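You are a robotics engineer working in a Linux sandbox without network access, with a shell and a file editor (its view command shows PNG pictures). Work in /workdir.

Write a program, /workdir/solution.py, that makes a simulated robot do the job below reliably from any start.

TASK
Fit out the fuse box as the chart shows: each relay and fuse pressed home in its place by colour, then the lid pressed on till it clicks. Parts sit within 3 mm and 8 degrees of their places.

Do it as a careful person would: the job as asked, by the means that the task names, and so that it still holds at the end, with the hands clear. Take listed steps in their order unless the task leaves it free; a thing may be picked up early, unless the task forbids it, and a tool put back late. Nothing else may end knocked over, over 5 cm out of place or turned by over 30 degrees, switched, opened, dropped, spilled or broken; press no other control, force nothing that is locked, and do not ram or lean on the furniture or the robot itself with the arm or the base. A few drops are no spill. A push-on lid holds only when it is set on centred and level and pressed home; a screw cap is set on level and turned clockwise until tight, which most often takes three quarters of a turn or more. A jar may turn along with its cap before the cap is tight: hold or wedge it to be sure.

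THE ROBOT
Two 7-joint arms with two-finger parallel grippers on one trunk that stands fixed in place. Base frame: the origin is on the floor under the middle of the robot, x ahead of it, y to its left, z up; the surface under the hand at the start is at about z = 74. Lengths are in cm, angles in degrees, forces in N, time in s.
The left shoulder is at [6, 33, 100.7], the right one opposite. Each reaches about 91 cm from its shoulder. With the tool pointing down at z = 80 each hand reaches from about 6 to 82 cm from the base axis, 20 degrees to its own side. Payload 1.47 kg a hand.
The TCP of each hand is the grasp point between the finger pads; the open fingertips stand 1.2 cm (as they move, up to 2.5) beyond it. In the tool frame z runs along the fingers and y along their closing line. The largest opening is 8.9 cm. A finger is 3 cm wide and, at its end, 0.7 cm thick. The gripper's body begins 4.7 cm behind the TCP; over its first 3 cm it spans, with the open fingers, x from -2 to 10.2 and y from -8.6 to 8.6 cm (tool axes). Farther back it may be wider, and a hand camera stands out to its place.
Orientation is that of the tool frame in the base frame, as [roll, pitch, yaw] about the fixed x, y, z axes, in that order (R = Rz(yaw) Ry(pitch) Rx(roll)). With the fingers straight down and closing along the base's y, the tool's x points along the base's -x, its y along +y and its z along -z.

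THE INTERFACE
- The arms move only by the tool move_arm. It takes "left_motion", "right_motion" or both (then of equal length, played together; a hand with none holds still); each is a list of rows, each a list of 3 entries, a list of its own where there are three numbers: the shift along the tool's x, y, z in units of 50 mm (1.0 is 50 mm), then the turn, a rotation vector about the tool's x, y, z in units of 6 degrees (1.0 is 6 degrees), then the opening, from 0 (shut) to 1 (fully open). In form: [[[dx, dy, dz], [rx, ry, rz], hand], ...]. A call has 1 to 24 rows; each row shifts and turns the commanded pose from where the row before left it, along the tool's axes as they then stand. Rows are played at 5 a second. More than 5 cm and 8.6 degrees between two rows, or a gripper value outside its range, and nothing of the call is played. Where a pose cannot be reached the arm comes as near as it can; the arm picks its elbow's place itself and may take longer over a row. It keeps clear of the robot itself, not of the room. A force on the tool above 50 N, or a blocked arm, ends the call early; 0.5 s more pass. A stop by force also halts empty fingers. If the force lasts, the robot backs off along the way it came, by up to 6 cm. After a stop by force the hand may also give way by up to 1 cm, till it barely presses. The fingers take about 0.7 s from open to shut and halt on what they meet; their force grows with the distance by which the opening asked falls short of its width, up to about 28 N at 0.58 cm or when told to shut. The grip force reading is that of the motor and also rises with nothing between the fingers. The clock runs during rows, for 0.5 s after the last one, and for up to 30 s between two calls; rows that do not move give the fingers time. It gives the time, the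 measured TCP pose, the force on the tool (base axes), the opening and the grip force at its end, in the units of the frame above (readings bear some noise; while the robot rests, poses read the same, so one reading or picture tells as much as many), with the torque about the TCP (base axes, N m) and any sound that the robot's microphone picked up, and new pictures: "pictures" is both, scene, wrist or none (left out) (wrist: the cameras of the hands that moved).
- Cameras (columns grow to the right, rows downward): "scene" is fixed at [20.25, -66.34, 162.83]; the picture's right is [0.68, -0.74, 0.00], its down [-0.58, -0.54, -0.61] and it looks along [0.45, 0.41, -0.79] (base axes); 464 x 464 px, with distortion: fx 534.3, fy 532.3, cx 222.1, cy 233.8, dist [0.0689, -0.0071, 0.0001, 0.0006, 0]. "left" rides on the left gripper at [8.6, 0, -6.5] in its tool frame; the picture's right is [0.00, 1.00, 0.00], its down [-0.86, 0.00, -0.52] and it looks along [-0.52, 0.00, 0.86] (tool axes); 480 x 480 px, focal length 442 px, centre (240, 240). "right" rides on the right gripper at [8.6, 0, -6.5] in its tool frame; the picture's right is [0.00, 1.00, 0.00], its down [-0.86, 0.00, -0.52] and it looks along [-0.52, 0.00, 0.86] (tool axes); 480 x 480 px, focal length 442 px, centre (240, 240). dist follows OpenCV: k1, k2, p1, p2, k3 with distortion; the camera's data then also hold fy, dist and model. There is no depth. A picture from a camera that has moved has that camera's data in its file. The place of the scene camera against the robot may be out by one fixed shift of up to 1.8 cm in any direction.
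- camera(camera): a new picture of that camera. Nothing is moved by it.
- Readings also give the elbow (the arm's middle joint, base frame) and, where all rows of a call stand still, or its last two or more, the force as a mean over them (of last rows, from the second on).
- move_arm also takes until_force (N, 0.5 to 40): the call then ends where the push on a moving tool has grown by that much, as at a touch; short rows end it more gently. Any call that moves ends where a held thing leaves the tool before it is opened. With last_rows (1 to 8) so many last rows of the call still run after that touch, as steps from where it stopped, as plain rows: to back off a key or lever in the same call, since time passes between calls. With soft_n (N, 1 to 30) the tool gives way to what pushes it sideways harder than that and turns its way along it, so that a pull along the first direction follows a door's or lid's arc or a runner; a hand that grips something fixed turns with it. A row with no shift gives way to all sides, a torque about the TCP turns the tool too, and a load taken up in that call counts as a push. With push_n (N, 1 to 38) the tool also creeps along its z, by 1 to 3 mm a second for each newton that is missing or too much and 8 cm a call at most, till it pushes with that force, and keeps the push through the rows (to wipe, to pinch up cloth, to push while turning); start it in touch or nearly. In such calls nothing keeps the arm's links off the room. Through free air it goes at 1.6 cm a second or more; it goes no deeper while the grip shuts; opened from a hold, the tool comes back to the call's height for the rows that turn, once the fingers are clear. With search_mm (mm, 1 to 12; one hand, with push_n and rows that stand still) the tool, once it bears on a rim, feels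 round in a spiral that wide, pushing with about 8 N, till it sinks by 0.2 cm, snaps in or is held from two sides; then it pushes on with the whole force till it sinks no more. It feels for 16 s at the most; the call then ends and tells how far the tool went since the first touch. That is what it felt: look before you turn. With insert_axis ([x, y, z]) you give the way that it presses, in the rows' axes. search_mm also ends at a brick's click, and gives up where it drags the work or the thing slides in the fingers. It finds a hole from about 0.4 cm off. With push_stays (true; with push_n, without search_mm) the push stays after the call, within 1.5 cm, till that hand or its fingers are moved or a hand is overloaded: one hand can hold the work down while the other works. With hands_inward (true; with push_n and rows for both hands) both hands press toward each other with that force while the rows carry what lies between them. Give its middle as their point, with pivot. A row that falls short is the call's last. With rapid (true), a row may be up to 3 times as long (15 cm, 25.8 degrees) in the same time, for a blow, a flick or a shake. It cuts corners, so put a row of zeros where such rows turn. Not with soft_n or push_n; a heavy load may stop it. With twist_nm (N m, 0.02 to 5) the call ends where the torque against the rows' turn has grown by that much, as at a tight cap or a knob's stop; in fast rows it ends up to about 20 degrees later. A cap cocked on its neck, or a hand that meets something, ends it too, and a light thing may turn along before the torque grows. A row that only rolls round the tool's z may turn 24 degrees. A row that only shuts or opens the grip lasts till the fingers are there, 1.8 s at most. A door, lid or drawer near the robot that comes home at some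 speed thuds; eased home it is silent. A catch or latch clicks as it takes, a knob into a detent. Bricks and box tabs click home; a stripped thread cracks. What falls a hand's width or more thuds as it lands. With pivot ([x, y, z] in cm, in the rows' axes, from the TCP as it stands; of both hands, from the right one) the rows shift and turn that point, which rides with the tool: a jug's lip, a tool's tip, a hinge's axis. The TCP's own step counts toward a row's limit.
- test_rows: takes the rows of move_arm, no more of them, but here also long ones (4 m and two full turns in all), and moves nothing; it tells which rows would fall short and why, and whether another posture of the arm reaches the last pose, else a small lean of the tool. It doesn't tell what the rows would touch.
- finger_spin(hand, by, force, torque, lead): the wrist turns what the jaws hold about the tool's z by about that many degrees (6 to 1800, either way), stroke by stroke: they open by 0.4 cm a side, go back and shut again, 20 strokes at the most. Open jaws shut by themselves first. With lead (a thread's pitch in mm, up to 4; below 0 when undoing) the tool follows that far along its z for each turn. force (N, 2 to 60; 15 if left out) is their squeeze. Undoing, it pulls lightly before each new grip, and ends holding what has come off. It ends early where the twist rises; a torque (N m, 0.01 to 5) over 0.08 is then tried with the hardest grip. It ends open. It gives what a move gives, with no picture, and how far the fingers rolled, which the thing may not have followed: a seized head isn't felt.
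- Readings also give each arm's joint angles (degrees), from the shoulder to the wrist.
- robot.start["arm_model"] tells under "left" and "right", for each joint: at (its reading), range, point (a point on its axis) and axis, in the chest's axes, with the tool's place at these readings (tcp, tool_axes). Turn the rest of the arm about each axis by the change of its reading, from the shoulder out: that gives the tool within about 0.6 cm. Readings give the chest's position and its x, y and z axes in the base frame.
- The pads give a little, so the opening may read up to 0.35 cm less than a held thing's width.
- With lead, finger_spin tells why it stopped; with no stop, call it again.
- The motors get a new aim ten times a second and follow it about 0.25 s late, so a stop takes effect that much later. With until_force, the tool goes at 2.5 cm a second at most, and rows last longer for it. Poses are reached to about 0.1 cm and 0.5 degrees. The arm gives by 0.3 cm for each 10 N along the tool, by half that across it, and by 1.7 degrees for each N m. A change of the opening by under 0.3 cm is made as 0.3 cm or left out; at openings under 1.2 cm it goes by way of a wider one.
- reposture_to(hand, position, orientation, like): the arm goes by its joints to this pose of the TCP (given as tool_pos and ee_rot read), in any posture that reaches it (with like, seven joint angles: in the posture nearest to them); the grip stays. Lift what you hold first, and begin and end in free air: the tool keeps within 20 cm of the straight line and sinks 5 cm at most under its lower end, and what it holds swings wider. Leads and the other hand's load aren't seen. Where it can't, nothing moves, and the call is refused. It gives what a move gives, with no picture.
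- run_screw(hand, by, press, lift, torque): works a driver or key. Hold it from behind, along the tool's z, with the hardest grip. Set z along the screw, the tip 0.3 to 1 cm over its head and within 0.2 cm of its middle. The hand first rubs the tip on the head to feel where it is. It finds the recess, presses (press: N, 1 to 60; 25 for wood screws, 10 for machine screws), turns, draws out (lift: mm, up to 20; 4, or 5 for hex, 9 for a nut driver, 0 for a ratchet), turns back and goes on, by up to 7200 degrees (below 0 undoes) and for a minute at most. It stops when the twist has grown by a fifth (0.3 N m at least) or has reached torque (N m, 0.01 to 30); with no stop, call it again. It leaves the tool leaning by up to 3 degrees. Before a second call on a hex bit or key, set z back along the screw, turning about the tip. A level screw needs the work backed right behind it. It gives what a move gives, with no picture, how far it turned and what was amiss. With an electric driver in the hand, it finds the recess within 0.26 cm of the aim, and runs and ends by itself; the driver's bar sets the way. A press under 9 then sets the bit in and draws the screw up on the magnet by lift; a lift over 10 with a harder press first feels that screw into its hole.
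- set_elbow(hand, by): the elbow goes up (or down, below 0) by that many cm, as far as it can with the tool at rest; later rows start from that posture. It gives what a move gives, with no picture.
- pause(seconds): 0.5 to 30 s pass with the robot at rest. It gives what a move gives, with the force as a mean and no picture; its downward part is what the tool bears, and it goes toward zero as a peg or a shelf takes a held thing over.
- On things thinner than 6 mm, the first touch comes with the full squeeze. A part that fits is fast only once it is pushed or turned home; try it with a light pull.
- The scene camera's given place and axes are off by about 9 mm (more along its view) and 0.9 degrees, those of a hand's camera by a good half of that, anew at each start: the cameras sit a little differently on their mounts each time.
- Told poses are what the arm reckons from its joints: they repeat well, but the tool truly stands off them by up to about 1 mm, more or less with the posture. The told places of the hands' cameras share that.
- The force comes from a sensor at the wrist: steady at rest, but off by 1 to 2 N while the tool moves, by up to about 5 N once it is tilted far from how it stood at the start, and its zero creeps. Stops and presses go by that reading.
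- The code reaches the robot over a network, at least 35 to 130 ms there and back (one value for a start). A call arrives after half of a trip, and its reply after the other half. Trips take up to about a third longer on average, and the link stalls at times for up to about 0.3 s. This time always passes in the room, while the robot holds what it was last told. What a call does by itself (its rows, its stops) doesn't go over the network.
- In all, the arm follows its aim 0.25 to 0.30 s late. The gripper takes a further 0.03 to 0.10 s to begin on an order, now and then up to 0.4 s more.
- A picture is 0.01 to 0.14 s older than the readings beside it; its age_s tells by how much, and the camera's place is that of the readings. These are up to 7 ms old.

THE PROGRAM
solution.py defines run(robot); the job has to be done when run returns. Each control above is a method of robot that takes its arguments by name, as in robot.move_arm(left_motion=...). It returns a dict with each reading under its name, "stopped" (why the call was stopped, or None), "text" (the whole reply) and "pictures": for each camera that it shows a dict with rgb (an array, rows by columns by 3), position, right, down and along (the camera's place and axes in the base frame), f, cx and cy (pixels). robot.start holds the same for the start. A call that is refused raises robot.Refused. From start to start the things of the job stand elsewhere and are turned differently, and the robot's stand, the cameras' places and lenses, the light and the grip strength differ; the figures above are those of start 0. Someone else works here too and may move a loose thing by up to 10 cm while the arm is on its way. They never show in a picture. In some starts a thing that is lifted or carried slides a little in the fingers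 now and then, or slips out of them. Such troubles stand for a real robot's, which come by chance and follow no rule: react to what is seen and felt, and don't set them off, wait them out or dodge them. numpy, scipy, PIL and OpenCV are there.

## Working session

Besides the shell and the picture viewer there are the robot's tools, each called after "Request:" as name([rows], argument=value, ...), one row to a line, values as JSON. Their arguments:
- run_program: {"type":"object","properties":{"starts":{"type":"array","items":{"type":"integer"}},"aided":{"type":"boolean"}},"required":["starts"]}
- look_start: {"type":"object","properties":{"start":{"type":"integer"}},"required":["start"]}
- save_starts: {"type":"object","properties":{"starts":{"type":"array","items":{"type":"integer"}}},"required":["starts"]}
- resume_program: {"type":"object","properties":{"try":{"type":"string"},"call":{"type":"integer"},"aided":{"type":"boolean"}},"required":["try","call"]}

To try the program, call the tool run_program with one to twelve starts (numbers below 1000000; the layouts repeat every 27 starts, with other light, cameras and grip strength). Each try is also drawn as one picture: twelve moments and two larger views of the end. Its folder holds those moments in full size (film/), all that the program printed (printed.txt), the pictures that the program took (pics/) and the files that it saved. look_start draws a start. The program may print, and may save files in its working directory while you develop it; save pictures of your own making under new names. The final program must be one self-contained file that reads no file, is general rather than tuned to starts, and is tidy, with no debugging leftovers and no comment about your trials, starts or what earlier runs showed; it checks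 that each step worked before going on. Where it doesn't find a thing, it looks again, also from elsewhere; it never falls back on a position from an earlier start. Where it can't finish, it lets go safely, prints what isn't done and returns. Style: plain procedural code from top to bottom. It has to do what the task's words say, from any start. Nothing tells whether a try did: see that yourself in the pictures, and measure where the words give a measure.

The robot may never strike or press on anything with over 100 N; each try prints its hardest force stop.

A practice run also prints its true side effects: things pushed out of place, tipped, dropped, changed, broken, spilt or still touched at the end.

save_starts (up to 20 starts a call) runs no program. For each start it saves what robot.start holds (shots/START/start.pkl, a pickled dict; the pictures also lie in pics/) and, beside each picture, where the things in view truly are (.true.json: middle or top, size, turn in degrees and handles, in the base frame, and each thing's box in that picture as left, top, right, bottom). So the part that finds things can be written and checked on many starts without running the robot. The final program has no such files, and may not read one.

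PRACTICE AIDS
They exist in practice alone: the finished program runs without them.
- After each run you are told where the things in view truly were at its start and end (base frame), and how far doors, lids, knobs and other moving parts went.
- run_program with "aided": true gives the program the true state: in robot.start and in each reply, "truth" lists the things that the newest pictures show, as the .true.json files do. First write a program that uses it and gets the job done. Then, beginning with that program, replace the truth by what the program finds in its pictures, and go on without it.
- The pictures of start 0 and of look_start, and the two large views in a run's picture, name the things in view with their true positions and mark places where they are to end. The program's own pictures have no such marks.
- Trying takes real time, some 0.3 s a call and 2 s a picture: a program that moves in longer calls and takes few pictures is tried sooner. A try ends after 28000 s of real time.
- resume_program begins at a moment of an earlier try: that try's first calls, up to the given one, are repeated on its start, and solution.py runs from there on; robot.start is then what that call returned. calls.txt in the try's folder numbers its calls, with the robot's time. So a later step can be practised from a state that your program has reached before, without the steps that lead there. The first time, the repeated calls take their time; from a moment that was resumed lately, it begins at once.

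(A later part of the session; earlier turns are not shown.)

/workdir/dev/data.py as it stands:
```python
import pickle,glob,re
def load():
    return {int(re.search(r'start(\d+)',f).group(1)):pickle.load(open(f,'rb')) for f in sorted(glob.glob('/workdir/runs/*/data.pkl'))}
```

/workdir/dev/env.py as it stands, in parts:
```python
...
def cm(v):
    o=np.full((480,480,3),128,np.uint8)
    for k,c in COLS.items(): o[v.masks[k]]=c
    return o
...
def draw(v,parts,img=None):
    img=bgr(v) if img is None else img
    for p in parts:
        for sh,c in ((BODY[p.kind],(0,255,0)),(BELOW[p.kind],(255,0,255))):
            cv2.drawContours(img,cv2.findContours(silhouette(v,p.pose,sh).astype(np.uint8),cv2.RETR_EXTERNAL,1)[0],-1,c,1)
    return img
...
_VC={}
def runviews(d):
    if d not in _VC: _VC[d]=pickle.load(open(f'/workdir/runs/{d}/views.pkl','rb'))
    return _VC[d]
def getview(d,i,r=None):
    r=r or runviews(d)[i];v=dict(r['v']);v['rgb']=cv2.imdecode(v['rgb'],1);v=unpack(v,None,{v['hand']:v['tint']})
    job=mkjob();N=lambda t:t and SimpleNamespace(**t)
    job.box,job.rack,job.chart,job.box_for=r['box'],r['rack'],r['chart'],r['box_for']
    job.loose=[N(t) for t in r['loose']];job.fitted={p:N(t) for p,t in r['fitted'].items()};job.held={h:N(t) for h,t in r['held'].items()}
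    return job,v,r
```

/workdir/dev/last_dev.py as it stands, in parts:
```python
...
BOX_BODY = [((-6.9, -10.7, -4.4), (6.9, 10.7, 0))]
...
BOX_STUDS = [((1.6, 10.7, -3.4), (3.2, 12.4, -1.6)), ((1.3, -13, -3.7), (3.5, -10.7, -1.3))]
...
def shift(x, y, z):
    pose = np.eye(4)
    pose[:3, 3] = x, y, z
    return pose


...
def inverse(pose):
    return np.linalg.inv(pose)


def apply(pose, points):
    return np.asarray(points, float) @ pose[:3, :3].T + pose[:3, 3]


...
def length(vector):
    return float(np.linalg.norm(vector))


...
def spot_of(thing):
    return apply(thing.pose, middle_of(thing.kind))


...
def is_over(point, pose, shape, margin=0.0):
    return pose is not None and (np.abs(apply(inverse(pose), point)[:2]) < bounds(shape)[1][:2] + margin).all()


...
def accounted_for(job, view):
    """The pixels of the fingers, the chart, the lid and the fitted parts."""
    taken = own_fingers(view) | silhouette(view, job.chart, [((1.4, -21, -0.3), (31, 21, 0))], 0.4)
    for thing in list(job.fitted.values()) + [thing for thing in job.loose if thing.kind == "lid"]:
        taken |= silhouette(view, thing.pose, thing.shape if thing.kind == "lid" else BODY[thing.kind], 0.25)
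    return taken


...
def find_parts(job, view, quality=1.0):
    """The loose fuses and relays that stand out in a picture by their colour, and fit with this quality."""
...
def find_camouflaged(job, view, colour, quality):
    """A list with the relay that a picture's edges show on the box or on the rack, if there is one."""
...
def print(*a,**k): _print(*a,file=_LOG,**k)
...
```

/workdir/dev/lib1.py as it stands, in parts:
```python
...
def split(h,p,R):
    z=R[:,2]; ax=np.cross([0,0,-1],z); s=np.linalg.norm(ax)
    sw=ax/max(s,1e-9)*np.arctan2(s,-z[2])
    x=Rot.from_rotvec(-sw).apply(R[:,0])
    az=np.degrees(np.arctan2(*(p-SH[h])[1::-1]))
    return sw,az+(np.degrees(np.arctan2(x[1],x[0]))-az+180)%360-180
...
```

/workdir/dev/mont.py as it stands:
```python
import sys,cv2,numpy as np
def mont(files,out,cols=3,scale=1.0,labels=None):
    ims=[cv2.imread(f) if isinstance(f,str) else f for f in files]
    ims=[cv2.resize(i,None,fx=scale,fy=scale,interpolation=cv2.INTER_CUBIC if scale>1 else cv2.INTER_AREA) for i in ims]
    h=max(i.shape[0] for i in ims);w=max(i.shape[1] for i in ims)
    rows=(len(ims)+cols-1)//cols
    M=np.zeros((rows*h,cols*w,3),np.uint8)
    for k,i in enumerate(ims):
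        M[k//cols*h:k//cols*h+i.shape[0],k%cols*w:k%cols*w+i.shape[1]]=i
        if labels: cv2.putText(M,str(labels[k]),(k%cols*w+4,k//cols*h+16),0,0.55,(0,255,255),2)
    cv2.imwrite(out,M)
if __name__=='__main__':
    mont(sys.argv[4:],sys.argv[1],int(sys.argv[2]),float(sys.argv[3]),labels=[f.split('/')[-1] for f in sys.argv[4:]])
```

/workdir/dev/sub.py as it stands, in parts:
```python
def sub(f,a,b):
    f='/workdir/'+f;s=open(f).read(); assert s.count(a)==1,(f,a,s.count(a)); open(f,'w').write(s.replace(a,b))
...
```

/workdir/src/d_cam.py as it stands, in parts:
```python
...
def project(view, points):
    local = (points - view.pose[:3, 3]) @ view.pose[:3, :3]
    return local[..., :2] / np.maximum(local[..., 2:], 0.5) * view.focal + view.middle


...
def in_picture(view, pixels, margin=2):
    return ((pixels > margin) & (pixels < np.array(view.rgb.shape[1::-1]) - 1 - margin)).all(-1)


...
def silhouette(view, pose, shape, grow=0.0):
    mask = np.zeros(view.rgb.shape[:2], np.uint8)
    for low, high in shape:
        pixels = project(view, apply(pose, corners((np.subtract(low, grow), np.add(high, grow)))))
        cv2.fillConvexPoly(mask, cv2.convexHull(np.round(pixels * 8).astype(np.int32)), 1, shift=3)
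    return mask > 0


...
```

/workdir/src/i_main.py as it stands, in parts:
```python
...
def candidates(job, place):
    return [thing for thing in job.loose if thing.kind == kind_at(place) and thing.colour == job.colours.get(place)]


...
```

```bash
cd /workdir/dev && cat > q12.py <<'EOF'
from env import *
d='029_start134'
J=pickle.loads(dict(pickle.load(open(f'/workdir/runs/{d}/jobs.pkl','rb')))[116])
for t in J['loose']: print(t.colour,t.kind,t.rest,spot_of(t),getattr(t,'doubt',0),getattr(t,'shade',0))
I=[];L=[]
for i in (26,28,33):
    job,v,r=getview(d,i);P=find_parts(job,v);C=find_camouflaged(job,v,'black',1)
    print(i,[(p.colour,p.rest,spot_of(p)) for p in P],[(p.colour,p.rest,spot_of(p),p.doubt) for p in C])
    I+=[draw(v,P+C),cm(v)];L+=[i,i]
mont(I,'/workdir/v/a.png',4,.7,L)
EOF
python q12.py
```

```text
black lid upright [ 72.5 -48.5  79.3] 0 0
yellow fuse flat [48.15 27.57 74.41] 56.74110516686041 0.537635087966919
brown relay upright [70.87 17.69 76.43] 75.11342820103525 -0.3978409767150879
orange fuse flat [65.01 27.76 74.41] 61.044192977193674 0.27445411682128906
grey relay flat [81.18 17.84 75.4 ] 109.65781904499005 0.2721353769302368
green fuse flat [49.28  3.79 74.41] 57.02856023766807 0.22263455390930176
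yellow fuse flat [45.35 11.46 74.41] 71.97324881806776 0.542810320854187
orange fuse flat [46.75 -1.95 74.41] 47.92933101743954 -0.06173515319824219
white relay flat [65.68  3.35 75.4 ] 72.17335731470517 0.6973392963409424
black relay upright [67.72  9.95 76.43] 84.3737834021358 -0.6376204490661621
black relay flat [ 68.02 -19.35  79.81] 155.24947028912686 -0.3709235191345215
green fuse upright [54.3  13.49 76.78] 38.05791770811155 0.5334115028381348
blue fuse upright [58.94  6.34 76.78] 64.61921341748412 0.08117175102233887
blue fuse upright [58.94  9.88 76.78] 58.29888623466624 0.3361990451812744
red fuse upright [58.94 13.51 76.78] 40.99675161592141 -0.47847652435302734
purple fuse upright [58.94 17.11 76.78] 61.081860127950655 -0.37262678146362305
26 [('black', 'askew', array([ 68.29, -20.41,  81.52])), ('black', 'askew', array([ 68.37, -10.13,  81.82]))] [('black', 'askew', array([ 68.28, -19.08,  81.15]), np.float64(78.1684698100368))]
28 [('black', 'askew', array([68.31, -9.89, 81.61]))] [('black', 'askew', array([ 68.62, -18.5 ,  81.37]), np.float64(89.82730170826463))]
33 [] [('black', 'askew', array([ 68.72, -19.66,  80.59]), np.float64(74.76350557144407))]
```

View /workdir/v/a.png

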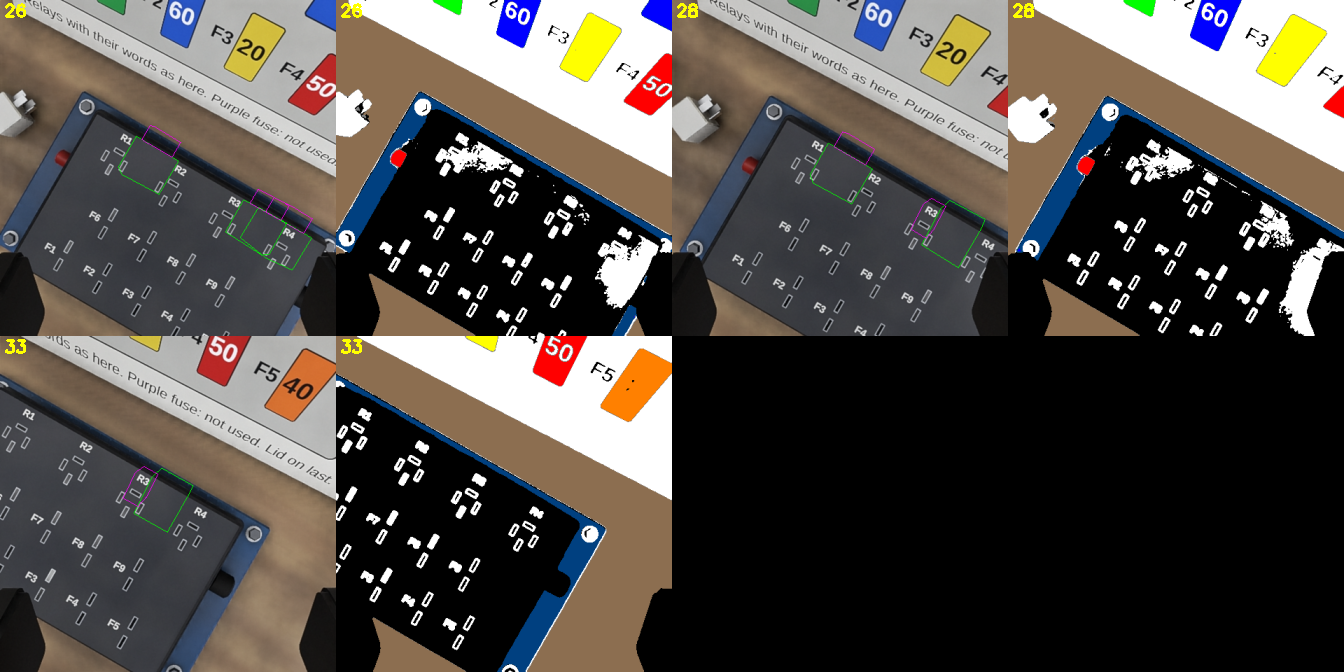

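```bash
cd /workdir/dev && grep -l find_camouflaged *.py; for f in $(grep -l find_camouflaged q*.py e*.py r*.py t*.py 2>/dev/null | grep -v q12); do echo "== $f"; cat $f | cut -c1-260; done; ls ../runs | tr '\n' ' '; cat sub.py
```

```text
e5.py
e7.py
fv.py
last_dev.py
q12.py
t5.py
== e5.py
from sub import *
between('src/e_parts.py','# The ways in which a part can rest','def bounds','''# The ways in which a fuse can rest: how it is turned, and how unlikely that is.
FUSE_RESTS = {"flat": (about_x(87), 0), "upright": (np.eye(4), 0), "on end": (about_y(90), 0.8),
              "upside down": (about_x(180), 0.8)}
# For each way in which a relay can rest, the turns that are tried and those that leave its outline much the same.
RELAY_RESTS = {
    "flat": ([about_z(yaw) @ about_x(90) for yaw in range(0, 180, 6)], [about_y(turn) for turn in range(0, 360, 90)]),
    "upright": ([about_z(yaw) for yaw in range(0, 90, 6)], [about_z(turn) for turn in range(0, 360, 90)]),
    "upside down": ([about_z(yaw) @ about_x(180) for yaw in range(0, 90, 6)], [np.eye(4)]),
    "askew": ([about_z(yaw) @ about_x(lean) @ about_z(roll)
               for yaw, lean, roll in product(range(0, 360, 10), (20, 33, 45), (0, 22, 45, 68))],
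              [about_x(turn) for turn in range(0, 360, 90)] + [about_y(90), about_y(-90)])}
# The middles of a cube's twelve ridges, and points along each.
RIDGES = np.array([np.roll((0, a, b), axis) for axis, a, b in product(range(3), (-1, 1), (-1, 1))])
RIDGE_POINTS = RIDGES[:, None] + (RIDGES == 0)[:, None] * np.linspace(-0.85, 0.85, 8)[:, None]
# Where the two lines of print lie on a relay's top.
WORDS = cv2.GaussianBlur(sum((np.abs(grid(1.15, 1.15, 0.05) - (x, 0, 0)) < (half_x, half_y, 1)).all(2)
                             for x, half_x, half_y in ((0.38, 0.26, 1), (-0.62, 0.17, 0.85))).astype(np.float32),
                         (0, 0), 1.5)


''')
sub('src/e_parts.py','def middle_of','@cache\ndef middle_of')
between('src/e_parts.py','def cut_out','def shows_well','''def placed(job, view, pixel, kind, turn):
    """The pose of a part that is turned so and rests where a pixel shows it: on the table, the rack or the box."""
    pose = resting(kind, turn, (0, 0), 0)
    above, level = apply(pose, middle_of(kind))[2], job.table
    for holder, shape in ((job.box, BOX_PLATE), (job.rack, RACK_BODY), (job.box, BOX_BODY)):
        top = holder[2, 3] + bounds(shape)[1][2]
        if is_over(on_level(view, pixel, top + above), holder, shape):
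            level = top
    return shift(*on_level(view, pixel, level + above)[:2], level) @ pose


def cut_out(view, pixel, radius):
    """The part of a picture around a pixel, and the slice that it takes up."""
    left, top = np.maximum(np.subtract(pixel, radius), 0).astype(int)
    window = np.s_[top:int(pixel[1] + radius), left:int(pixel[0] + radius)]
    return SimpleNamespace(rgb=view.rgb[window], pose=view.pose, focal=view.focal, scale=view.scale,
                           middle=view.middle - (left, top)), window


def fuse_likeness(view, body, metal, pose):
    """How well a pose explains the pixels of a fuse's colour and those of bare metal, in square cm."""
    inside = silhouette(view, pose, BODY["fuse"])
    blades = silhouette(view, pose, BELOW["fuse"]) & ~inside
    return (2 * body[inside].sum() - inside.sum() + metal[blades].sum()) / view.scale ** 2


def first_fuse_poses(job, view, pixel, rest):
    """Poses, turned all round, of a fuse that rests in this way; an upright one stands in the rack or the box."""
    if rest != "upright":
        return [placed(job, view, pixel, "fuse", about_z(yaw) @ FUSE_RESTS[rest][0]) for yaw in range(0, 360, 15)]
    for holder, shape in ((job.rack, RACK_BODY), (job.box, BOX_BODY)):
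        spot = on_level(view, pixel, holder[2, 3] + 1.2)
        if is_over(spot, holder, shape):
            return [shift(*spot[:2], holder[2, 3]) @ about_z(heading(holder[:, 0]))]
    return []


def fit_fuse(job, view, pixel, body, metal):
    """The best account of a fuse at a pixel, from the pixels of its colour."""
    near, window = cut_out(view, pixel, 5 * view.scale)
    rate, fits = partial(fuse_likeness, near, body[window], metal[window]), []
    for rest, (_, unlikely) in FUSE_RESTS.items():
        guesses = first_fuse_poses(job, view, pixel, rest)
        for _ in range(2 if rest == "flat" else bool(guesses)):
            pose = max(guesses, key=rate)
            guesses = [other for other in guesses if other[:3, 2] @ pose[:3, 2] < 0.6]
            for reach in (0.6, 0.25):
                pose, share = fit_outline(near, body[window], pose, BODY["fuse"], shift(*apply(pose, middle_of("fuse"))),
                                          (0.5, 0.5, 0, 0, 0, 15), reach * view.scale)
                pose = max((turned_about(apply(pose, middle_of("fuse")), (0, 0, yaw)) @ pose
                            for yaw in (0, 90, 180, 270)), key=rate)
            score = rate(pose) + 2 * share - unlikely
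            fits.append(SimpleNamespace(kind="fuse", score=score, rest=rest, pose=pose, share=share,
                                        is_good=share > 0.4 and score > (1 if rest == "upright" else 2.5)))
    return max(fits, key=lambda fit: fit.score)


def edge_field(job, view, family):
    """The edges that may be a relay's, weak and strong alike, each as the cosine and sine of twice its direction."""
    logs = np.log(cv2.GaussianBlur(view.rgb, (0, 0), 0.9) + 12)
    slope = (cv2.Sobel(logs, -1, 1, 0) + 1j * cv2.Sobel(logs, -1, 0, 1)) / 8
    field = (slope ** 2).mean(2) / ((np.abs(slope) ** 2).mean(2) + 0.03 ** 2)
    grooves = cv2.morphologyEx(view.light.astype(np.float32), cv2.MORPH_BLACKHAT, disc(0.5 * view.scale)) > 0.4
    foreign = [view.masks[other] for other in FAMILIES if other not in ("plain", family)]
    foreign.append(grooves & silhouette(view, job.rack, [((-4.4, -9, 0), (4.4, 9, 0))]))
    field[(cv2.dilate(np.any(foreign, 0).astype(np.uint8), disc(5)) > 0) | accounted_for(job, view)] = 0
    return np.dstack([field.real, field.imag]).astype(np.float32)


def trace(view, edges, poses, reach, step):
    """Shifts poses of a relay about; gives the largest share of its ridges that lies on edges, and that pose."""
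    half, moves, best = np.ptp(BODY["relay"][0], axis=0) / 2, grid(reach, reach, step).reshape(-1, 3), (-1, None)
    for pose in poses:
        spot = apply(pose, middle_of("relay"))
        shown = (RIDGES * ((view.pose[:3, 3] - spot) @ pose[:3, :3]) > half).any(1)
        pixels = project(view, apply(pose, middle_of("relay") + half * RIDGE_POINTS[shown]))
        runs = (pixels[:, -1] - pixels[:, 0]) @ (1, 1j)
        wanted = np.repeat(-runs ** 2 / np.abs(runs) / np.abs(runs).sum(), pixels.shape[1]) / pixels.shape[1]
        found = sample(edges, pixels.reshape(-1, 2) + (project(view, spot + moves) - project(view, spot))[:, None])
        shares = found[..., 0] @ wanted.real + found[..., 1] @ wanted.imag
        if shares.max() > best[0]:
            best = shares.max(), shift(*moves[shares.argmax()]) @ pose
    return best


def words_match(view, pose):
    """How well a relay's top shows its two lines of print the right way up."""
    face = sample(view.rgb[..., 1], project(view, apply(pose @ shift(0, 0, 2.55), grid(1.15, 1.15, 0.05))))
    ink = cv2.GaussianBlur(np.abs(face - np.median(face)), (0, 0), 4, sigmaY=1)
    return float(np.mean((ink - ink.mean()) * (WORDS - WORDS.mean())) / WORDS.std() / (ink.std() + 1.5))


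def relay_likeness(view, busy, pose):
    """How well a pose explains where edges crowd: they do at a relay's pins and print, but not on its sides."""
    eye = apply(inverse(pose), view.pose[:3, 3])
    marked = silhouette(view, pose, BELOW["relay"])
    if eye[2] > 0:
        marked &= ~silhouette(view, pose, BODY["relay"], 0.12)
    if eye[2] > 4:
        marked |= silhouette(view, pose, [((-1, -1, 2.55), (1, 1, 2.55))])
    nearest_side = about_z(90 * round(heading(eye) / 90))
    plain = silhouette(view, pose @ nearest_side, [((1.4, -1, 0.4), (1.4, 1, 2.15))])
    plain &= eye @ nearest_side[:3, 0] > 0.6 * length(eye)
    return ((busy[marked] - 0.3).sum() - 0.5 * busy[plain].sum()) / view.scale ** 2


def fit_relay(job, view, pixel, edges, reach=1.5):
    """The best account of a relay near a pixel, from the picture's edges."""
    soft, fits = cv2.GaussianBlur(edges, (0, 0), 0.07 * view.scale), []
    busy = np.linalg.norm(edges, axis=2) * ~view.masks["wood"]
    for rest, (turns, twins) in RELAY_RESTS.items():
        if rest == "askew" and (view.scale < 15 or max(fit.share for fit in fits) > 0.6):
            break
        rough = trace(view, soft, [placed(job, view, pixel, "relay", turn) for turn in turns], reach, 0.15)[1]
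        play_room = (-1, 0, 1) if rest == "askew" else (0,)
        for twin in twins:
            pose = rough @ shift(*middle_of("relay")) @ twin @ shift(*-middle_of("relay"))
            for step in (1.5, 1, 0.5, 0.25):
                spot = apply(pose, middle_of("relay"))
                nearby = [shift(*(view.pose[:3, 3] - spot) * 0.03 * step * nearer)
                          @ turned_about(spot, 2.5 * step * np.array(turn)) @ pose
                          for nearer, *turn in product(play_room, play_room, play_room, (-1, 0, 1))]
                pose = trace(view, soft, nearby, 0.15 * step, 0.05 * step)[1]
            share = trace(view, edges, [pose], 0, 1)[0] - 0.05 * (rest == "askew")
            score = 5 * share + relay_likeness(view, busy, pose) + (4 * words_match(view, pose) - 1) * (rest == "upright")
            fits.append(SimpleNamespace(kind="relay", score=score, rest=rest, pose=pose, share=share,
                                        is_good=share > 0.33 and score > 2))
    return max(fits, key=lambda fit: fit.score)


def accounted_for(job, view):
    """The pixels of the fingers, the chart, the lid and the fitted parts."""
    taken = own_fingers(view) | silhouette(view, job.chart, [((0, -21, -0.3), (31, 21, 0))], 0.4)
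    for thing in list(job.fitted.values()) + [thing for thing in job.loose if thing.kind == "lid"]:
        taken |= silhouette(view, thing.pose, thing.shape if thing.kind == "lid" else BODY[thing.kind], 0.25)
    return taken


def part_masks(job, view):
    """For each family of colour the pixels that may belong to a loose part, and those of known surroundings."""
    box, rack = partial(silhouette, view, job.box), partial(silhouette, view, job.rack)
    taken = accounted_for(job, view)
    masks = {family: view.masks[family] & ~taken for family in FAMILIES}
    masks["blue"] |= view.masks["navy"] & ~taken & ~box(BOX_SHAPE, 0.5)
    masks["red"] &= ~box(BOX_STUDS, 0.2)
    masks["plain"] &= ~(view.masks["plate"] & box(BOX_PLATE, 0.3)) & ~box(BOX_BOLTS)
    masks["plain"] &= ~box(BOX_BODY + BOX_STUDS, 0.25) | view.masks["pale"]
    masks["plain"] &= ~rack(RACK_SHAPE, 0.15) | view.masks["dark"]
    masks["known"] = view.masks["wood"] | taken | box(BOX_SHAPE) | rack(RACK_SHAPE)
    return masks


def may_be(view, family, kind, pixels):
    """Whether pixels are not too light or too dark for this kind: rust is orange on a fuse and brown on a relay."""
    bright = np.percentile(view.red_light[pixels], 70)
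    return family != "rust" or (bright > -0.05 if kind == "fuse" else bright < 0.2)


def colour_name(family, kind, shade):
    if family == "rust":
        return "orange" if kind == "fuse" else "brown"
    return SHADES[np.searchsorted((-0.3, 0.42), shade)] if family == "plain" else family


def new_part(view, family, fit):
    """The part that a fit stands for. Print must not lighten a black relay, nor shadows darken a white one."""
    middling, bright = np.percentile(view.light[silhouette(view, fit.pose, BODY[fit.kind], -0.1)], (50, 75))
    shade, sight = middling if middling < -0.3 else bright, fit.pose[:3, 3] - view.pose[:3, 3]
    return new_thing(fit.kind, colour_name(family, fit.kind, shade), fit.pose, fit.rest, family=family, shade=shade,
                     doubt=(length(sight) + 2 * length(sight[:2])) / fit.share)


def find_parts(job, view):
    """The loose fuses and relays that stand out in a picture by their colour."""
    masks, scale, parts = part_masks(job, view), view.scale, []
    metal = np.where(masks["plain"] & view.masks["pale"], 1.0, -1.0 * ~view.masks["pale"])
    for family, kinds in FAMILIES.items():
        gap, thick = (1.2, 0.35) if "fuse" in kinds else (0.5, 1.4)
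        body = tidied(tidied(masks[family], 0, 2 * ("relay" in kinds)), gap * scale, thick * scale)
        left = body.copy()
        for _ in range(10):
            depth = cv2.distanceTransform(np.pad(left, 1).astype(np.uint8), cv2.DIST_L2, 3)[1:-1, 1:-1]
            if depth.max() < 0.6 * thick * scale:
                break
            pixels, pixel = np.argwhere(left)[:, ::-1], np.array(cv2.minMaxLoc(depth)[3])
            for _ in range(4):
                near = pixels[np.linalg.norm(pixels - pixel, axis=1) < 2 * scale]
                pixel = near.mean(0)
            patch = tuple(near.T[::-1])
            left[patch] = False
            likely = [kind for kind in kinds if may_be(view, family, kind, patch)]
            if depth.max() > 3 * scale or not likely:
                labels = cv2.connectedComponents(body.astype(np.uint8))[1]
                left &= labels != labels[patch][0]
            elif in_picture(view, near, 0.3 * scale).all():
                fits = [fit_fuse(job, view, pixel, body, metal) if kind == "fuse" else
                        fit_relay(job, view, pixel, edge_field(job, view, family)) for kind in likely]
                fit = max(fits, key=lambda fit: (body[silhouette(view, fit.pose, BODY[fit.kind])] - 0.5).sum())
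                inside, around = (silhouette(view, fit.pose, BODY[fit.kind], grow) for grow in (0.2, 3))
                if fit.is_good and left[inside].sum() + len(near) > 0.25 * inside.sum() and masks["known"][around].mean() > 0.6:
                    left &= ~inside
                    parts.append(new_part(view, family, fit))
    return parts


def camouflage(job, colour):
    """The pose and the shape of the thing on which a black, grey or white relay does not stand out."""
    return (job.box, BOX_BODY) if colour == "black" else (job.rack, RACK_BODY)


def find_camouflaged(job, view, colour):
    """A list with the relay that a picture's edges show on the box or on the rack, if there is one."""
    holder, shape = camouflage(job, colour)
    edges, (half_x, half_y, _) = edge_field(job, view, "plain"), bounds(shape)[1] - 2.1
    spots = product(*(np.linspace(-half, half, int(half / 2.1) + 2) for half in (half_x, half_y)), [1.4])
    fits = [fit_relay(job, view, pixel, edges, 2.1) for pixel in project(view, apply(holder, list(spots)))
            if in_picture(view, pixel, view.scale)]
    fits = [fit for fit in fits if fit.is_good and in_picture(view, project(view, fit.pose[:3, 3]))
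            and view.masks["plain"][silhouette(view, fit.pose, BODY["relay"])].mean() > 0.75]
    return [new_part(view, "plain", max(fits, key=lambda fit: fit.score))] if fits else []


''')
sub('src/e_parts.py','''def note_parts(job, view, afresh=True):
    """Brings the list of loose parts up to date with a picture; gives the parts that it shows."""
    seen = find_parts(job, view)
    if afresh:
        job.loose = [old for old in job.loose if old.kind == "lid" or not shows_well(job, view, old)]
''','''def note_parts(job, seen):
    """Enters parts in the list of loose ones, where they were not seen better before."""
''')
sub('src/e_parts.py',' and part.share > 0.55','')
sub('src/e_parts.py','''            part.colour = colour
    return seen
''','''            part.colour = colour
''')
sub('src/d_cam.py',', reach, hidden=None):',', reach):')
between('src/d_cam.py','        if hidden is not None','        if len(points) < 6','')
sub('src/i_main.py','''job.mount[view.hand]
        note_parts(job, view, afresh=False)''','''job.mount[view.hand]
        note_parts(job, find_parts(job, view))''')
between('src/i_main.py','''        job.loose = [other for other in job.loose if other is not thing]''','''        for part in candidates''','''        seen = find_parts(job, view)
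        if (thing.family == "plain" and is_over(spot, *camouflage(job, thing.colour), 2)
                and all(part.colour != thing.colour for part in seen)):
            seen += find_camouflaged(job, view, thing.colour)
        job.loose = [old for old in job.loose
                     if old is not thing and (old.kind == "lid" or not shows_well(job, view, old))]
        note_parts(job, seen)
''')
between('src/i_main.py','def locate_part','def locate_lid','''def locate_part(job, place):
    """A part for this place: it is sought where it was last seen, and then ever more widely."""
    colour = job.colours[place]
    for points in ([], SURVEY, WIDER_SURVEY):
        for view in overview(job, points):
            note_parts(job, find_parts(job, view))
        if points and colour in SHADES and not candidates(job, place):
            job.loose.append(new_thing("relay", colour, camouflage(job, colour)[0], "upright", family="plain",
                                       shade=(-1, 0.2, 0.6)[SHADES.index(colour)], doubt=np.inf))
        if part := look_closely(job, place):
            return part
    raise Setback(f"no {colour} {kind_at(place)} can be found")


''')
sub('dev/t2.py',"RESTS[w[-1]][rest][0]","(np.eye(4) if rest=='upright' else about_x(87 if w[-1]=='fuse' else 90))")
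== e7.py
from sub import *
P='src/e_parts.py'
sub(P,'''is_good=share > 0.4 and score > (1 if rest == "upright" else 2.5)))
    return max(fits, key=lambda fit: fit.score)''','''quality=min(share / 0.4, score / (1 if rest == "upright" else 2.5))))
    return best_of(fits)''')
sub(P,'''is_good=share > 0.33 and score > 2))
    return max(fits, key=lambda fit: fit.score)''','''quality=min(share / 0.33, score / 2)))
    return best_of(fits)''')
sub(P,'''def fuse_likeness(''','''def best_of(fits):
    """The fit with the highest score, of the convincing ones if there are any: those have a quality over one."""
    return max(fits, key=lambda fit: (fit.quality > 1, fit.score))


def fuse_likeness(''')
sub(P,'''            share = trace(view, edges, [pose], 0, 1)[0] - 0.05 * (rest == "askew")
''','''            supported = placed(job, view, project(view, apply(pose, middle_of("relay"))), "relay", pose)
            pose = supported if rest == "askew" and supported[2, 3] > pose[2, 3] else pose
            share = trace(view, edges, [pose], 0, 1)[0] - 0.08 * (rest == "askew")
''')
sub(P,'''def find_parts(job, view):
    """The loose fuses and relays that stand out in a picture by their colour."""''','''def find_parts(job, view, quality=1.0):
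    """The loose fuses and relays that stand out in a picture by their colour, and fit with this quality."""''')
sub(P,'''                if fit.is_good and left[inside].sum() + len(near) > 0.25 * inside.sum() and masks["known"][around].mean() > 0.6:''','''                if (fit.quality > quality and left[inside].sum() + len(near) > 0.25 * inside.sum()
                        and masks["known"][around].mean() > 0.6 * quality):''')
sub(P,'def find_camouflaged(job, view, colour):','def find_camouflaged(job, view, colour, quality):')
sub(P,'if fit.is_good and in_picture','if fit.quality > quality and in_picture')
sub(P,'max(fits, key=lambda fit: fit.score))] if fits','best_of(fits))] if fits')
M='src/i_main.py'
sub(M,'def look_closely(job, place):','def look_closely(job, place, quality):')
sub(M,'seen = find_parts(job, view)','seen = find_parts(job, view, quality)')
sub(M,'find_camouflaged(job, view, thing.colour)','find_camouflaged(job, view, thing.colour, quality)')
sub(M,'''ever more widely."""
    colour = job.colours[place]
    for points in ([], SURVEY, WIDER_SURVEY):
        for view in overview(job, points):
            note_parts(job, find_parts(job, view))
''','''ever more widely."""
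    colour = job.colours[place]
    for points, quality in (([], 1), (SURVEY, 1), (WIDER_SURVEY, 1), (SURVEY + WIDER_SURVEY, 0.5)):
        for view in overview(job, points):
            note_parts(job, [part for part in find_parts(job, view, quality) if quality == 1 or part.colour == colour])
''')
sub(M,'look_closely(job, place):\n            return','look_closely(job, place, quality):\n            return')
G='src/g_plan.py'
sub(G,'rises=(0, 0.4, 0.8)','rises=(0, 0.4, 0.8, 1.3)')
sub(G,'''        room, opening = max((min(room_for_hand(grasp, gape + 2 * gap, solids), gap), gape + 2 * gap) for gap in (0.6, 0.3))''','''        room, opening = max((min(room_for_hand(grasp, gape + 2 * gap, solids), gap), gape + 2 * gap)
                            for gap in (0.6, 0.3, 0.15))''')
sub(G,'''    """Straight from where an upright thing stands into its place."""
    if thing.rest != "upright":''','''    """Straight from where an upright thing stands into its place; one that is loose on the box may be cocked."""
    if thing.rest != "upright" or is_over(spot_of(thing), job.box, BOX_BODY):''')
sub(G,'''def next_step(''','''def neighbours(job, thing):
    """The job's own things that may keep the fingers off a thing, the nearest first."""
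    points = apply(thing.pose, skin(bounds(thing.shape), 0.5))
    gaps = [(clearance(points, solids_of(other.pose, other.shape)), other) for other in known_things(job)
            if other is not thing and other.colour in job.colours.values()]
    return [other for gap, other in sorted(gaps, key=lambda entry: entry[0]) if gap < 2.5]


def next_step(''')
sub(G,'''    if plan := plan_regrip(job, thing):
        return plan, set_down
''','''    for movable in [thing] + (neighbours(job, thing) if job.setbacks and place != "lid" else []):
        if plan := plan_regrip(job, movable):
            return plan, set_down
''')
C='src/c_arm.py'
sub(C,'''def obstacles(''','''def known_things(job):
    return job.loose + list(job.fitted.values())


def obstacles(''')
sub(C,'for thing in job.loose + list(job.fitted.values()):','for thing in known_things(job):')
sub('src/h_hand.py','''    plan.thing.doubt = np.inf
''','''    job.fitted = {place: thing for place, thing in job.fitted.items() if thing is not plan.thing}
    plan.thing.doubt = np.inf
''')
== t5.py
from t4 import *
def one(a):
    d,i,r=a;job,v,r=getview(d,i,r);out=[]
    if v.scale<15: return out
    mid=on_level(v,v.middle,77)
    for colour in('black','grey'):
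        if not is_over(mid,*camouflage(job,colour),2): continue
        T=[t for t in r['T'] if t['name'] in (('black relay',) if colour=='black' else('grey relay','white relay')) and is_over(np.array(t['centre']),*camouflage(job,colour),.5)]
        if not T and (hash((i,len(d)))%3): continue
        t0=time.process_time();P=find_camouflaged(job,v,colour,1);dt=time.process_time()-t0
        for p in P:
            t,k,e=judge(p,r['T']);out.append(dict(d=d,i=i,t=t,k=k,e=e,p=p,c=colour,dt=dt))
        if not P: out.append(dict(d=d,i=i,t=T[0] if T else None,k='missed' if T else 'empty',p=None,c=colour,dt=dt))
    return out
if __name__=='__main__':
    S=pickle.load(open(sys.argv[1],'rb'));t0=time.time()
    O=sum(mp.Pool(2).map(one,S,8),[]);pickle.dump(O,open('/tmp/t5.pkl','wb'));print(round(time.time()-t0),max(o['dt'] for o in O))
    print(Counter((o['c'],o['k']) for o in O))
    for o in O:
        if o['k']!='empty':
            p,t=o['p'],o['t'];print(o['d'],o['i'],o['k'],*((t['name'],t['tilt'],t['clear'],t['target']) if t else()),*(('|',p.colour,p.rest,round(p.shade,2),round(p.fit.share,2),round(p.fit.score,1),round(o['e'],2)) if p else()))
003_start0 004_start0 005_start0 006_start0 007_start0 008_start5 009_start12 009_start14 009_start16 009_start17 009_start2 009_start21 009_start25 009_start7 010_start0 010_start11 010_start16 010_start4 011_start0 011_start16 012_start0 013_start0 014_start1 014_start2 014_start25 014_start3 014_start5 014_start6 014_start7 014_start9 015_start25 016_start1 016_start10 016_start12 016_start13 016_start15 016_start18 016_start19 016_start20 016_start22 016_start3 016_start4 016_start8 017_start12 017_start19 017_start20 017_start22 017_start3 017_start8 018_start10 018_start13 018_start15 018_start18 018_start2 018_start21 018_start5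 018_start7 019_start38 019_start41 019_start43 019_start44 019_start46 019_start47 019_start48 019_start50 019_start51 019_start53 020_start21 021_start5 022_start27 022_start28 022_start29 022_start30 022_start31 022_start32 022_start33 022_start34 023_start108 023_start109 023_start110 023_start111 023_start112 023_start113 023_start114 023_start115 023_start116 023_start117 023_start118 023_start120 024_start109 025_start1 025_start109 025_start11 025_start14 025_start20 025_start5 026_start121 026_start122 026_start123 026_start124 026_start125 026_start126 026_start127 026_start128 026_start129 026_start130 026_start131 026_start132 027_start124 028_start22 029_start133 029_start134 029_start135 029_start136 029_start137 029_start138 029_start139 029_start140 029_start141 029_start142 029_start143 029_start151 def sub(f,a,b):
    f='/workdir/'+f;s=open(f).read(); assert s.count(a)==1,(f,a,s.count(a)); open(f,'w').write(s.replace(a,b))
def between(f,a,b,new):
    f='/workdir/'+f;s=open(f).read();i=s.index(a);j=s.index(b,i) if b else len(s);open(f,'w').write(s[:i]+new+s[j:])
```

```bash
cd /workdir/dev && cat t4.py | cut -c1-250; ls -la drops.pkl /tmp/*.pkl; cp -r ../src src_v4; timeout 550 python t5.py drops.pkl | cut -c1-150 | head -50
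```

```text
# perception over a data set: t4.py set.pkl
import env
from env import *
import multiprocessing as mp,time
from collections import Counter
np_=env.new_part
def f(view,family,fit): p=np_(view,family,fit);p.fit=fit;return p
env.new_part=f
def judge(p,T):
    c=apply(p.pose,np.mean(bounds(p.shape),0));t=min(T,key=lambda t:length(c-t['centre'])+(p.kind not in t['name']),default=None);e=length(c-t['centre']) if t else 9
    if e>2: return None,'false',e
    tilt=np.degrees(np.arccos(np.clip(p.pose[2,2],-1,1)));yaw=wrap(t['yaw']-90-heading(p.pose[:,0])) if tilt<9 and p.kind=='relay' else wrap(t['yaw']-180-heading(p.pose[:,2])) if p.rest=='flat' and abs(t['tilt']-88.5)<3 else 0
    return t,'name' if t['name']!=p.colour+' '+p.kind else 'pose' if e>.45 or abs(tilt-t['tilt'])>15 or abs(yaw)>8 else 'ok',e
def one(a):
    d,i,r=a;job,v,r=getview(d,i,r);out=[];used=[]
    for p in find_parts(job,v):
        t,k,e=judge(p,r['T']);used.append(t);out.append(dict(d=d,i=i,t=t,k=k,e=e,p=p))
    return out+[dict(d=d,i=i,t=t,k='missed',p=None) for t in r['T'] if t['clear'] and t not in used]
if __name__=='__main__':
    S=pickle.load(open(sys.argv[1],'rb'));t0=time.time()
    O=sum(mp.Pool(2).map(one,S,8),[]);pickle.dump(O,open('/tmp/t4.pkl','wb'));print(round(time.time()-t0))
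    G={}
    for o in O: t=o['t'];G.setdefault((t['name'].split()[-1],t['on'],'target' if t['target'] else '') if t else (o['p'].kind,'',''),[]).append(o)
    for k,g in sorted(G.items()):
        ok=[o for o in g if o['k'] in('ok','false')]
        print(*k,dict(Counter(o['k'] for o in g)),*(('err',np.percentile([o['e'] for o in ok],(50,95)),'score',np.percentile([o['p'].fit.score for o in ok],(0,5,100))) if ok else ()))
-rw-r--r-- 1 agent agent   387070 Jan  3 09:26 /tmp/r1.pkl
-rw-r--r-- 1 agent agent   421501 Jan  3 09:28 /tmp/r2_0.018.pkl
-rw-r--r-- 1 agent agent   504103 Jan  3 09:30 /tmp/r2_0.02.pkl
-rw-r--r-- 1 agent agent   504103 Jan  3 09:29 /tmp/r2_0.03.pkl
-rw-r--r-- 1 agent agent   294319 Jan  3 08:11 /tmp/t3.pkl
-rw-r--r-- 1 agent agent  1002669 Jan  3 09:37 /tmp/t4.pkl
-rw-r--r-- 1 agent agent    35675 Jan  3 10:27 /tmp/t5.pkl
-rw-r--r-- 1 agent agent 18913176 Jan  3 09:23 drops.pklmultiprocessing.pool.RemoteTraceback: 
"""
Traceback (most recent call last):
  File "/workdir/dev/t5.py", line 3, in one
    d,i,r=a;job,v,r=getview(d,i,r);out=[]
    ^^^^^
ValueError: too many values to unpack (expected 3)
"""

The above exception was the direct cause of the following exception:

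Traceback (most recent call last):
  File "/workdir/dev/t5.py", line 17, in <module>
    O=sum(mp.Pool(2).map(one,S,8),[]);pickle.dump(O,open('/tmp/t5.pkl','wb'));print(round(time.time()-t0),max(o['dt'] for o in O))
          ~~~~~~~~~~~~~~^^^^^^^^^
ValueError: too many values to unpack (expected 3)
```

```bash
cd /workdir/dev && ls -la /tmp/* | grep -v "^total" | grep -iv bash_jobs | head -30; find /tmp /workdir -name "*.pkl" -size +8M | grep -v views.pkl | head; python -c "
import pickle
S=pickle.load(open('drops.pkl','rb'));print(type(S),len(S),type(S[0]),list(S[0]) if isinstance(S[0],dict) else len(S[0]))"; grep -l "'clear'\|clear=" *.py
```

```text
-rw-r--r-- 1 agent agent    1670 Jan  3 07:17 /tmp/a
-rw-r--r-- 1 agent agent    1559 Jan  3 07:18 /tmp/b
-rw-r--r-- 1 agent agent    2701 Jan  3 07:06 /tmp/m2.py
-rw-r--r-- 1 agent agent  387070 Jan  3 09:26 /tmp/r1.pkl
-rw-r--r-- 1 agent agent  421501 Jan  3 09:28 /tmp/r2_0.018.pkl
-rw-r--r-- 1 agent agent  504103 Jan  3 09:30 /tmp/r2_0.02.pkl
-rw-r--r-- 1 agent agent  504103 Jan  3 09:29 /tmp/r2_0.03.pkl
-rw-r--r-- 1 agent agent  294319 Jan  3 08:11 /tmp/t3.pkl
-rw-r--r-- 1 agent agent 1002669 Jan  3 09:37 /tmp/t4.pkl
-rw-r--r-- 1 agent agent   35675 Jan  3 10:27 /tmp/t5.pkl
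-rw-r--r-- 1 agent agent    4524 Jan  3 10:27 /tmp/t5.txt

drwxr-xr-x 4 agent agent 4096 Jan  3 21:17 .
drwxrwxrwt 5 root  root  4096 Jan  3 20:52 ..
drwx------ 2 agent agent 4096 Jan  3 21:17 9a9971920091
drwxr-xr-x 2 agent agent 4096 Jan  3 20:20 a809ce12c4b1

/tmp/line_io_timeout_responses:
drwxr-xr-x 3  643  643 4096 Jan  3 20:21 .
drwxrwxrwt 5 root root 4096 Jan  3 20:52 ..
drwx--x--x 2  643  643 4096 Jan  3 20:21 own
/workdir/dev/drops.pkl
/workdir/runs/008_start5/data.pkl
/workdir/runs/003_start0/log.pkl
/workdir/runs/009_start7/data.pkl
/workdir/runs/009_start17/data.pkl
/workdir/runs/007_start0/log.pkl
/workdir/runs/009_start21/data.pkl
/workdir/runs/009_start2/data.pkl
/workdir/runs/004_start0/log.pkl
/workdir/runs/009_start14/data.pkl
<class 'list'> 74 <class 'tuple'> 4
r0.py
r1.py
r2.py
t4.py
t5.pyls: cannot open directory '/tmp/bash_tool_40ca1d60-3039-4389-aa9e-5c671e05ef79': Permission denied
find: ‘/tmp/line_io_timeout_responses/own’: Permission denied
find: ‘/tmp/bash_tool_40ca1d60-3039-4389-aa9e-5c671e05ef79’: Permission denied
```

```bash
cd /workdir/dev && cat r0.py | cut -c1-240; ls -la *.pkl; head -c 1500 /tmp/t5.txt
```

```text
# data set of pictures with loose parts: r0.py out pattern...
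import env
from env import *
out=[]
for f in [f for a in sys.argv[2:] for f in sorted(glob.glob(f'/workdir/runs/{a}/views.pkl'))]:
    d=f.split('/')[-2];R=runviews(d);seen=set()
    if not any('look_closely' in r['where'] for r in R): continue
    k=next(i for i,r in enumerate(R) if 'look_closely' in r['where'])
    mount={r['v']['hand']:inverse(r['v']['told'])@r['v']['pose'] for r in R}
    for i,r in enumerate(R):
        close='look_closely' in r['where']
        if not(close or 'overview' in r['where'] or i==k-1): continue
        if i<k: r={**r,**{a:R[k][a] for a in('box','rack','chart','box_for')},'loose':[t for t in R[k]['loose'] if t['kind']=='lid']}
        r['v']['pose']=r['v']['told']@mount[r['v']['hand']];v=SimpleNamespace(**r['v']);v.rgb=np.zeros((480,480,3));new=False;r['T']=[]
        for t in r['truth'] or []:
            c=np.array(t['centre'])
            if t['name'].split()[-1] not in('fuse','relay') or any(length(apply(q['pose'],(0,0,.6))-c)<.8 for q in r['fitted'].values()): continue
            t['clear']=bool(in_picture(v,project(v,c),2.8*pixels_per_cm(v,c)) and not (own_fingers(v)&silhouette(v,shift(*c),[((-1.5,)*3,(1.5,)*3)])).any())
            t['on']='box' if is_over(c,r['box'],BOX_BODY) else 'rack' if is_over(c,r['rack'],RACK_BODY) else 'table'
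            t['target']=close and length(project(v,c)-240)<70
            r['T'].append(t);key=(t['name'],tuple((c/1.5).round()),close,t['target'])
            if t['clear'] and key not in seen: seen.add(key);new=True
        if new: out.append((d,i,r))
    env._VC.clear()
pickle.dump(out,open(sys.argv[1],'wb'));print(len(out))
-rw-r--r-- 1 agent agent 18913176 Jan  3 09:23 drops.pkl
2229 31.816771438999922
Counter({('grey', 'pose'): 19, ('black', 'pose'): 16, ('grey', 'ok'): 11, ('grey', 'empty'): 10, ('black', 'missed'): 4, ('black', 'false'): 3, ('grey', 'missed'): 3, ('black', 'ok'): 2, ('black', 'empty'): 1})
017_start12 25 pose black relay 90 True True | black flat -0.63 0.77 5.0 0.06
017_start12 80 pose white relay 90 True True | white flat 0.63 0.79 4.2 1.19
017_start12 119 pose white relay 90 True False | white flat 0.6 0.67 3.8 0.08
017_start12 122 false | black askew -0.41 0.41 2.5 12.95
017_start12 141 pose white relay 90 True True | white flat 0.58 0.66 3.1 0.06
017_start12 142 pose black relay 90 True False | black flat -0.86 0.66 4.0 0.07
017_start19 27 pose black relay 90 True False | black flat -0.68 0.71 4.6 0.08
017_start19 88 pose black relay 90 True False | black flat -1.14 0.58 4.6 0.09
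017_start19 105 pose black relay 90 True False | black flat -1.28 0.5 2.4 0.08
017_start19 119 missed black relay 90 False False
017_start19 161 pose black relay 90 True True | black askew -0.73 0.48 3.3 0.83
017_start19 190 pose black relay 90 True False | black askew -0.7 0.57 3.4 0.71
017_start19 191 pose black relay 90 True True | black askew -0.93 0.63 3.7 0.69
017_start20 25 ok black relay 0 True True | black upright -0.63 0.88 8.9 0.03
017_start20 57 pose grey relay 90 True True | grey askew 0.31 0.52 2.5 0.64
017_start20 95 pose grey relay 90 True False | grey askew 0.29 0.6 3.0 0.91
017_start20 99 ok black relay 0 True False | black upright -
```

```bash
cd /workdir/dev && cat > q13.py <<'EOF'
# light of the box top, and of grey/white relays lying on the box
import env
from env import *
tops=[];rel=[]
for f in sorted(glob.glob('/workdir/runs/0[12]*/views.pkl')):
    d=f.split('/')[-2]
    if d[:3] not in ('017','018','020','021','022','023','025','026','028','029'): continue
    R=runviews(d);n=0;seen=set();mx=[]
    for i,r in enumerate(R):
        if r['box'] is None or len(r['box_for'])<2: continue
        T=[t for t in r['truth'] or [] if t['name'] in('grey relay','white relay') and is_over(np.array(t['centre']),r['box'],BOX_BODY) and not any(length(apply(q['pose'],(0,0,.6))-t['centre'])<.8 for q in r['fitted'].values())]
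        T=[t for t in T if (t['name'],tuple(np.round(t['centre'])),r['where'][-4]) not in seen]
        if not T and not('inspect_box' in r['where'] and n<2): continue
        job,v,r=getview(d,i)
        if 'inspect_box' in r['where']:
            n+=1;m=silhouette(v,job.box,[((-6,-10,0),(6,10,0))])&~accounted_for(job,v)
            mx.append(np.percentile(cv2.medianBlur(((v.light+2)*60).clip(0,255).astype(np.uint8),15)[m],90)/60-2)
        for t in T:
            seen.add((t['name'],tuple(np.round(t['centre'])),r['where'][-4]));c=np.array(t['centre'])
            if in_picture(v,project(v,c),40): rel.append((t['name'][0]=='g',*np.percentile(v.light[silhouette(v,shift(*c),[((-.8,)*3,(.8,)*3)])],(25,50,75))))
    if mx: tops.append(max(mx))
    env._VC.clear()
rel=np.array(rel)
print('top',np.percentile(tops,(0,25,50,75,90,100)),len(tops))
for g in(1,0): print(g,(rel[:,0]==g).sum(),'\n',np.percentile(rel[rel[:,0]==g,1:],(0,10,50,100),axis=0))
EOF
time python q13.py
```

```text
top [-0.67 -0.6  -0.55 -0.48 -0.47 -0.37] 49Traceback (most recent call last):
  File "/workdir/dev/q13.py", line 25, in <module>
    for g in(1,0): print(g,(rel[:,0]==g).sum(),'\n',np.percentile(rel[rel[:,0]==g,1:],(0,10,50,100),axis=0))
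                                                    ~~~~~~~~~~~~~^^^^^^^^^^^^^^^^^^^^^^^^^^^^^^^^^^^^^^^^^^
    return _quantile_unchecked(
        a, q, axis, out, overwrite_input, method, keepdims, weights)
    return _ureduce(a,
                    func=_quantile_ureduce_func,
    ...<5 lines>...
                    overwrite_input=overwrite_input,
                    method=method)
    r = func(a, **kwargs)
    result = _quantile(arr,
                       quantiles=q,
    ...<2 lines>...
                       out=out,
                       weights=wgt)
    slices_having_nans = np.isnan(arr[-1, ...])
                                  ~~~^^^^^^^^^
IndexError: index -1 is out of bounds for axis 0 with size 0

real	0m4.636s
user	0m4.144s
sys	0m0.532s
```

```bash
cd /workdir/dev && cat > e13.py <<'EOF'
from sub import *
sub('src/e_parts.py','''~box(BOX_BODY + BOX_STUDS, 0.25) | view.masks["pale"]''','''~box(BOX_BODY + BOX_STUDS, 0.25) | (view.light > -0.2)''')
sub('src/i_main.py','''                and all(part.colour != thing.colour for part in seen)):''','''                and all(part is thing or part.colour != thing.colour for part in seen + candidates(job, place))):''')
EOF
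python e13.py; sed -i 's/^for g in.*/print(rel)/' q13.py; python q13.py; cat > q14.py <<'EOF'
from env import *
d='029_start134';R=runviews(d);k=26
mount={r['v']['hand']:inverse(r['v']['told'])@r['v']['pose'] for r in R}
for i in list(range(7))+[25,26,27,28,29,30,31,32,33,34]:
    r=R[i]
    if i<k: r={**r,**{a:R[k][a] for a in('box','rack','chart','box_for')},'loose':[t for t in R[k]['loose'] if t['kind']=='lid']};r['v']['pose']=r['v']['told']@mount[r['v']['hand']]
    job,v,r=getview(d,i,r);print(i,[(p.colour,p.rest,spot_of(p).round()) for p in find_parts(job,v) if p.family=='plain'])
EOF
python q14.py
```

```text
top [-0.67 -0.6  -0.55 -0.48 -0.47 -0.37] 49
[[0.   0.55 0.55 0.56]
 [0.   0.58 0.59 0.6 ]
 [0.   0.62 0.63 0.64]
 [0.   0.56 0.57 0.57]
 [0.   0.54 0.54 0.55]
 [0.   0.45 0.6  0.62]
 [0.   0.45 0.62 0.63]]
0 []
1 [('grey', 'flat', array([81., 18., 75.])), ('white', 'flat', array([66.,  3., 75.])), ('black', 'upright', array([68., 10., 76.]))]
2 []
3 []
4 [('white', 'flat', array([66.,  3., 75.])), ('black', 'upright', array([68., 10., 76.]))]
5 []
6 []
25 []
26 []
27 []
28 []
29 []
30 []
31 []
32 [('white', 'flat', array([66.,  3., 75.]))]
33 []
34 []
```

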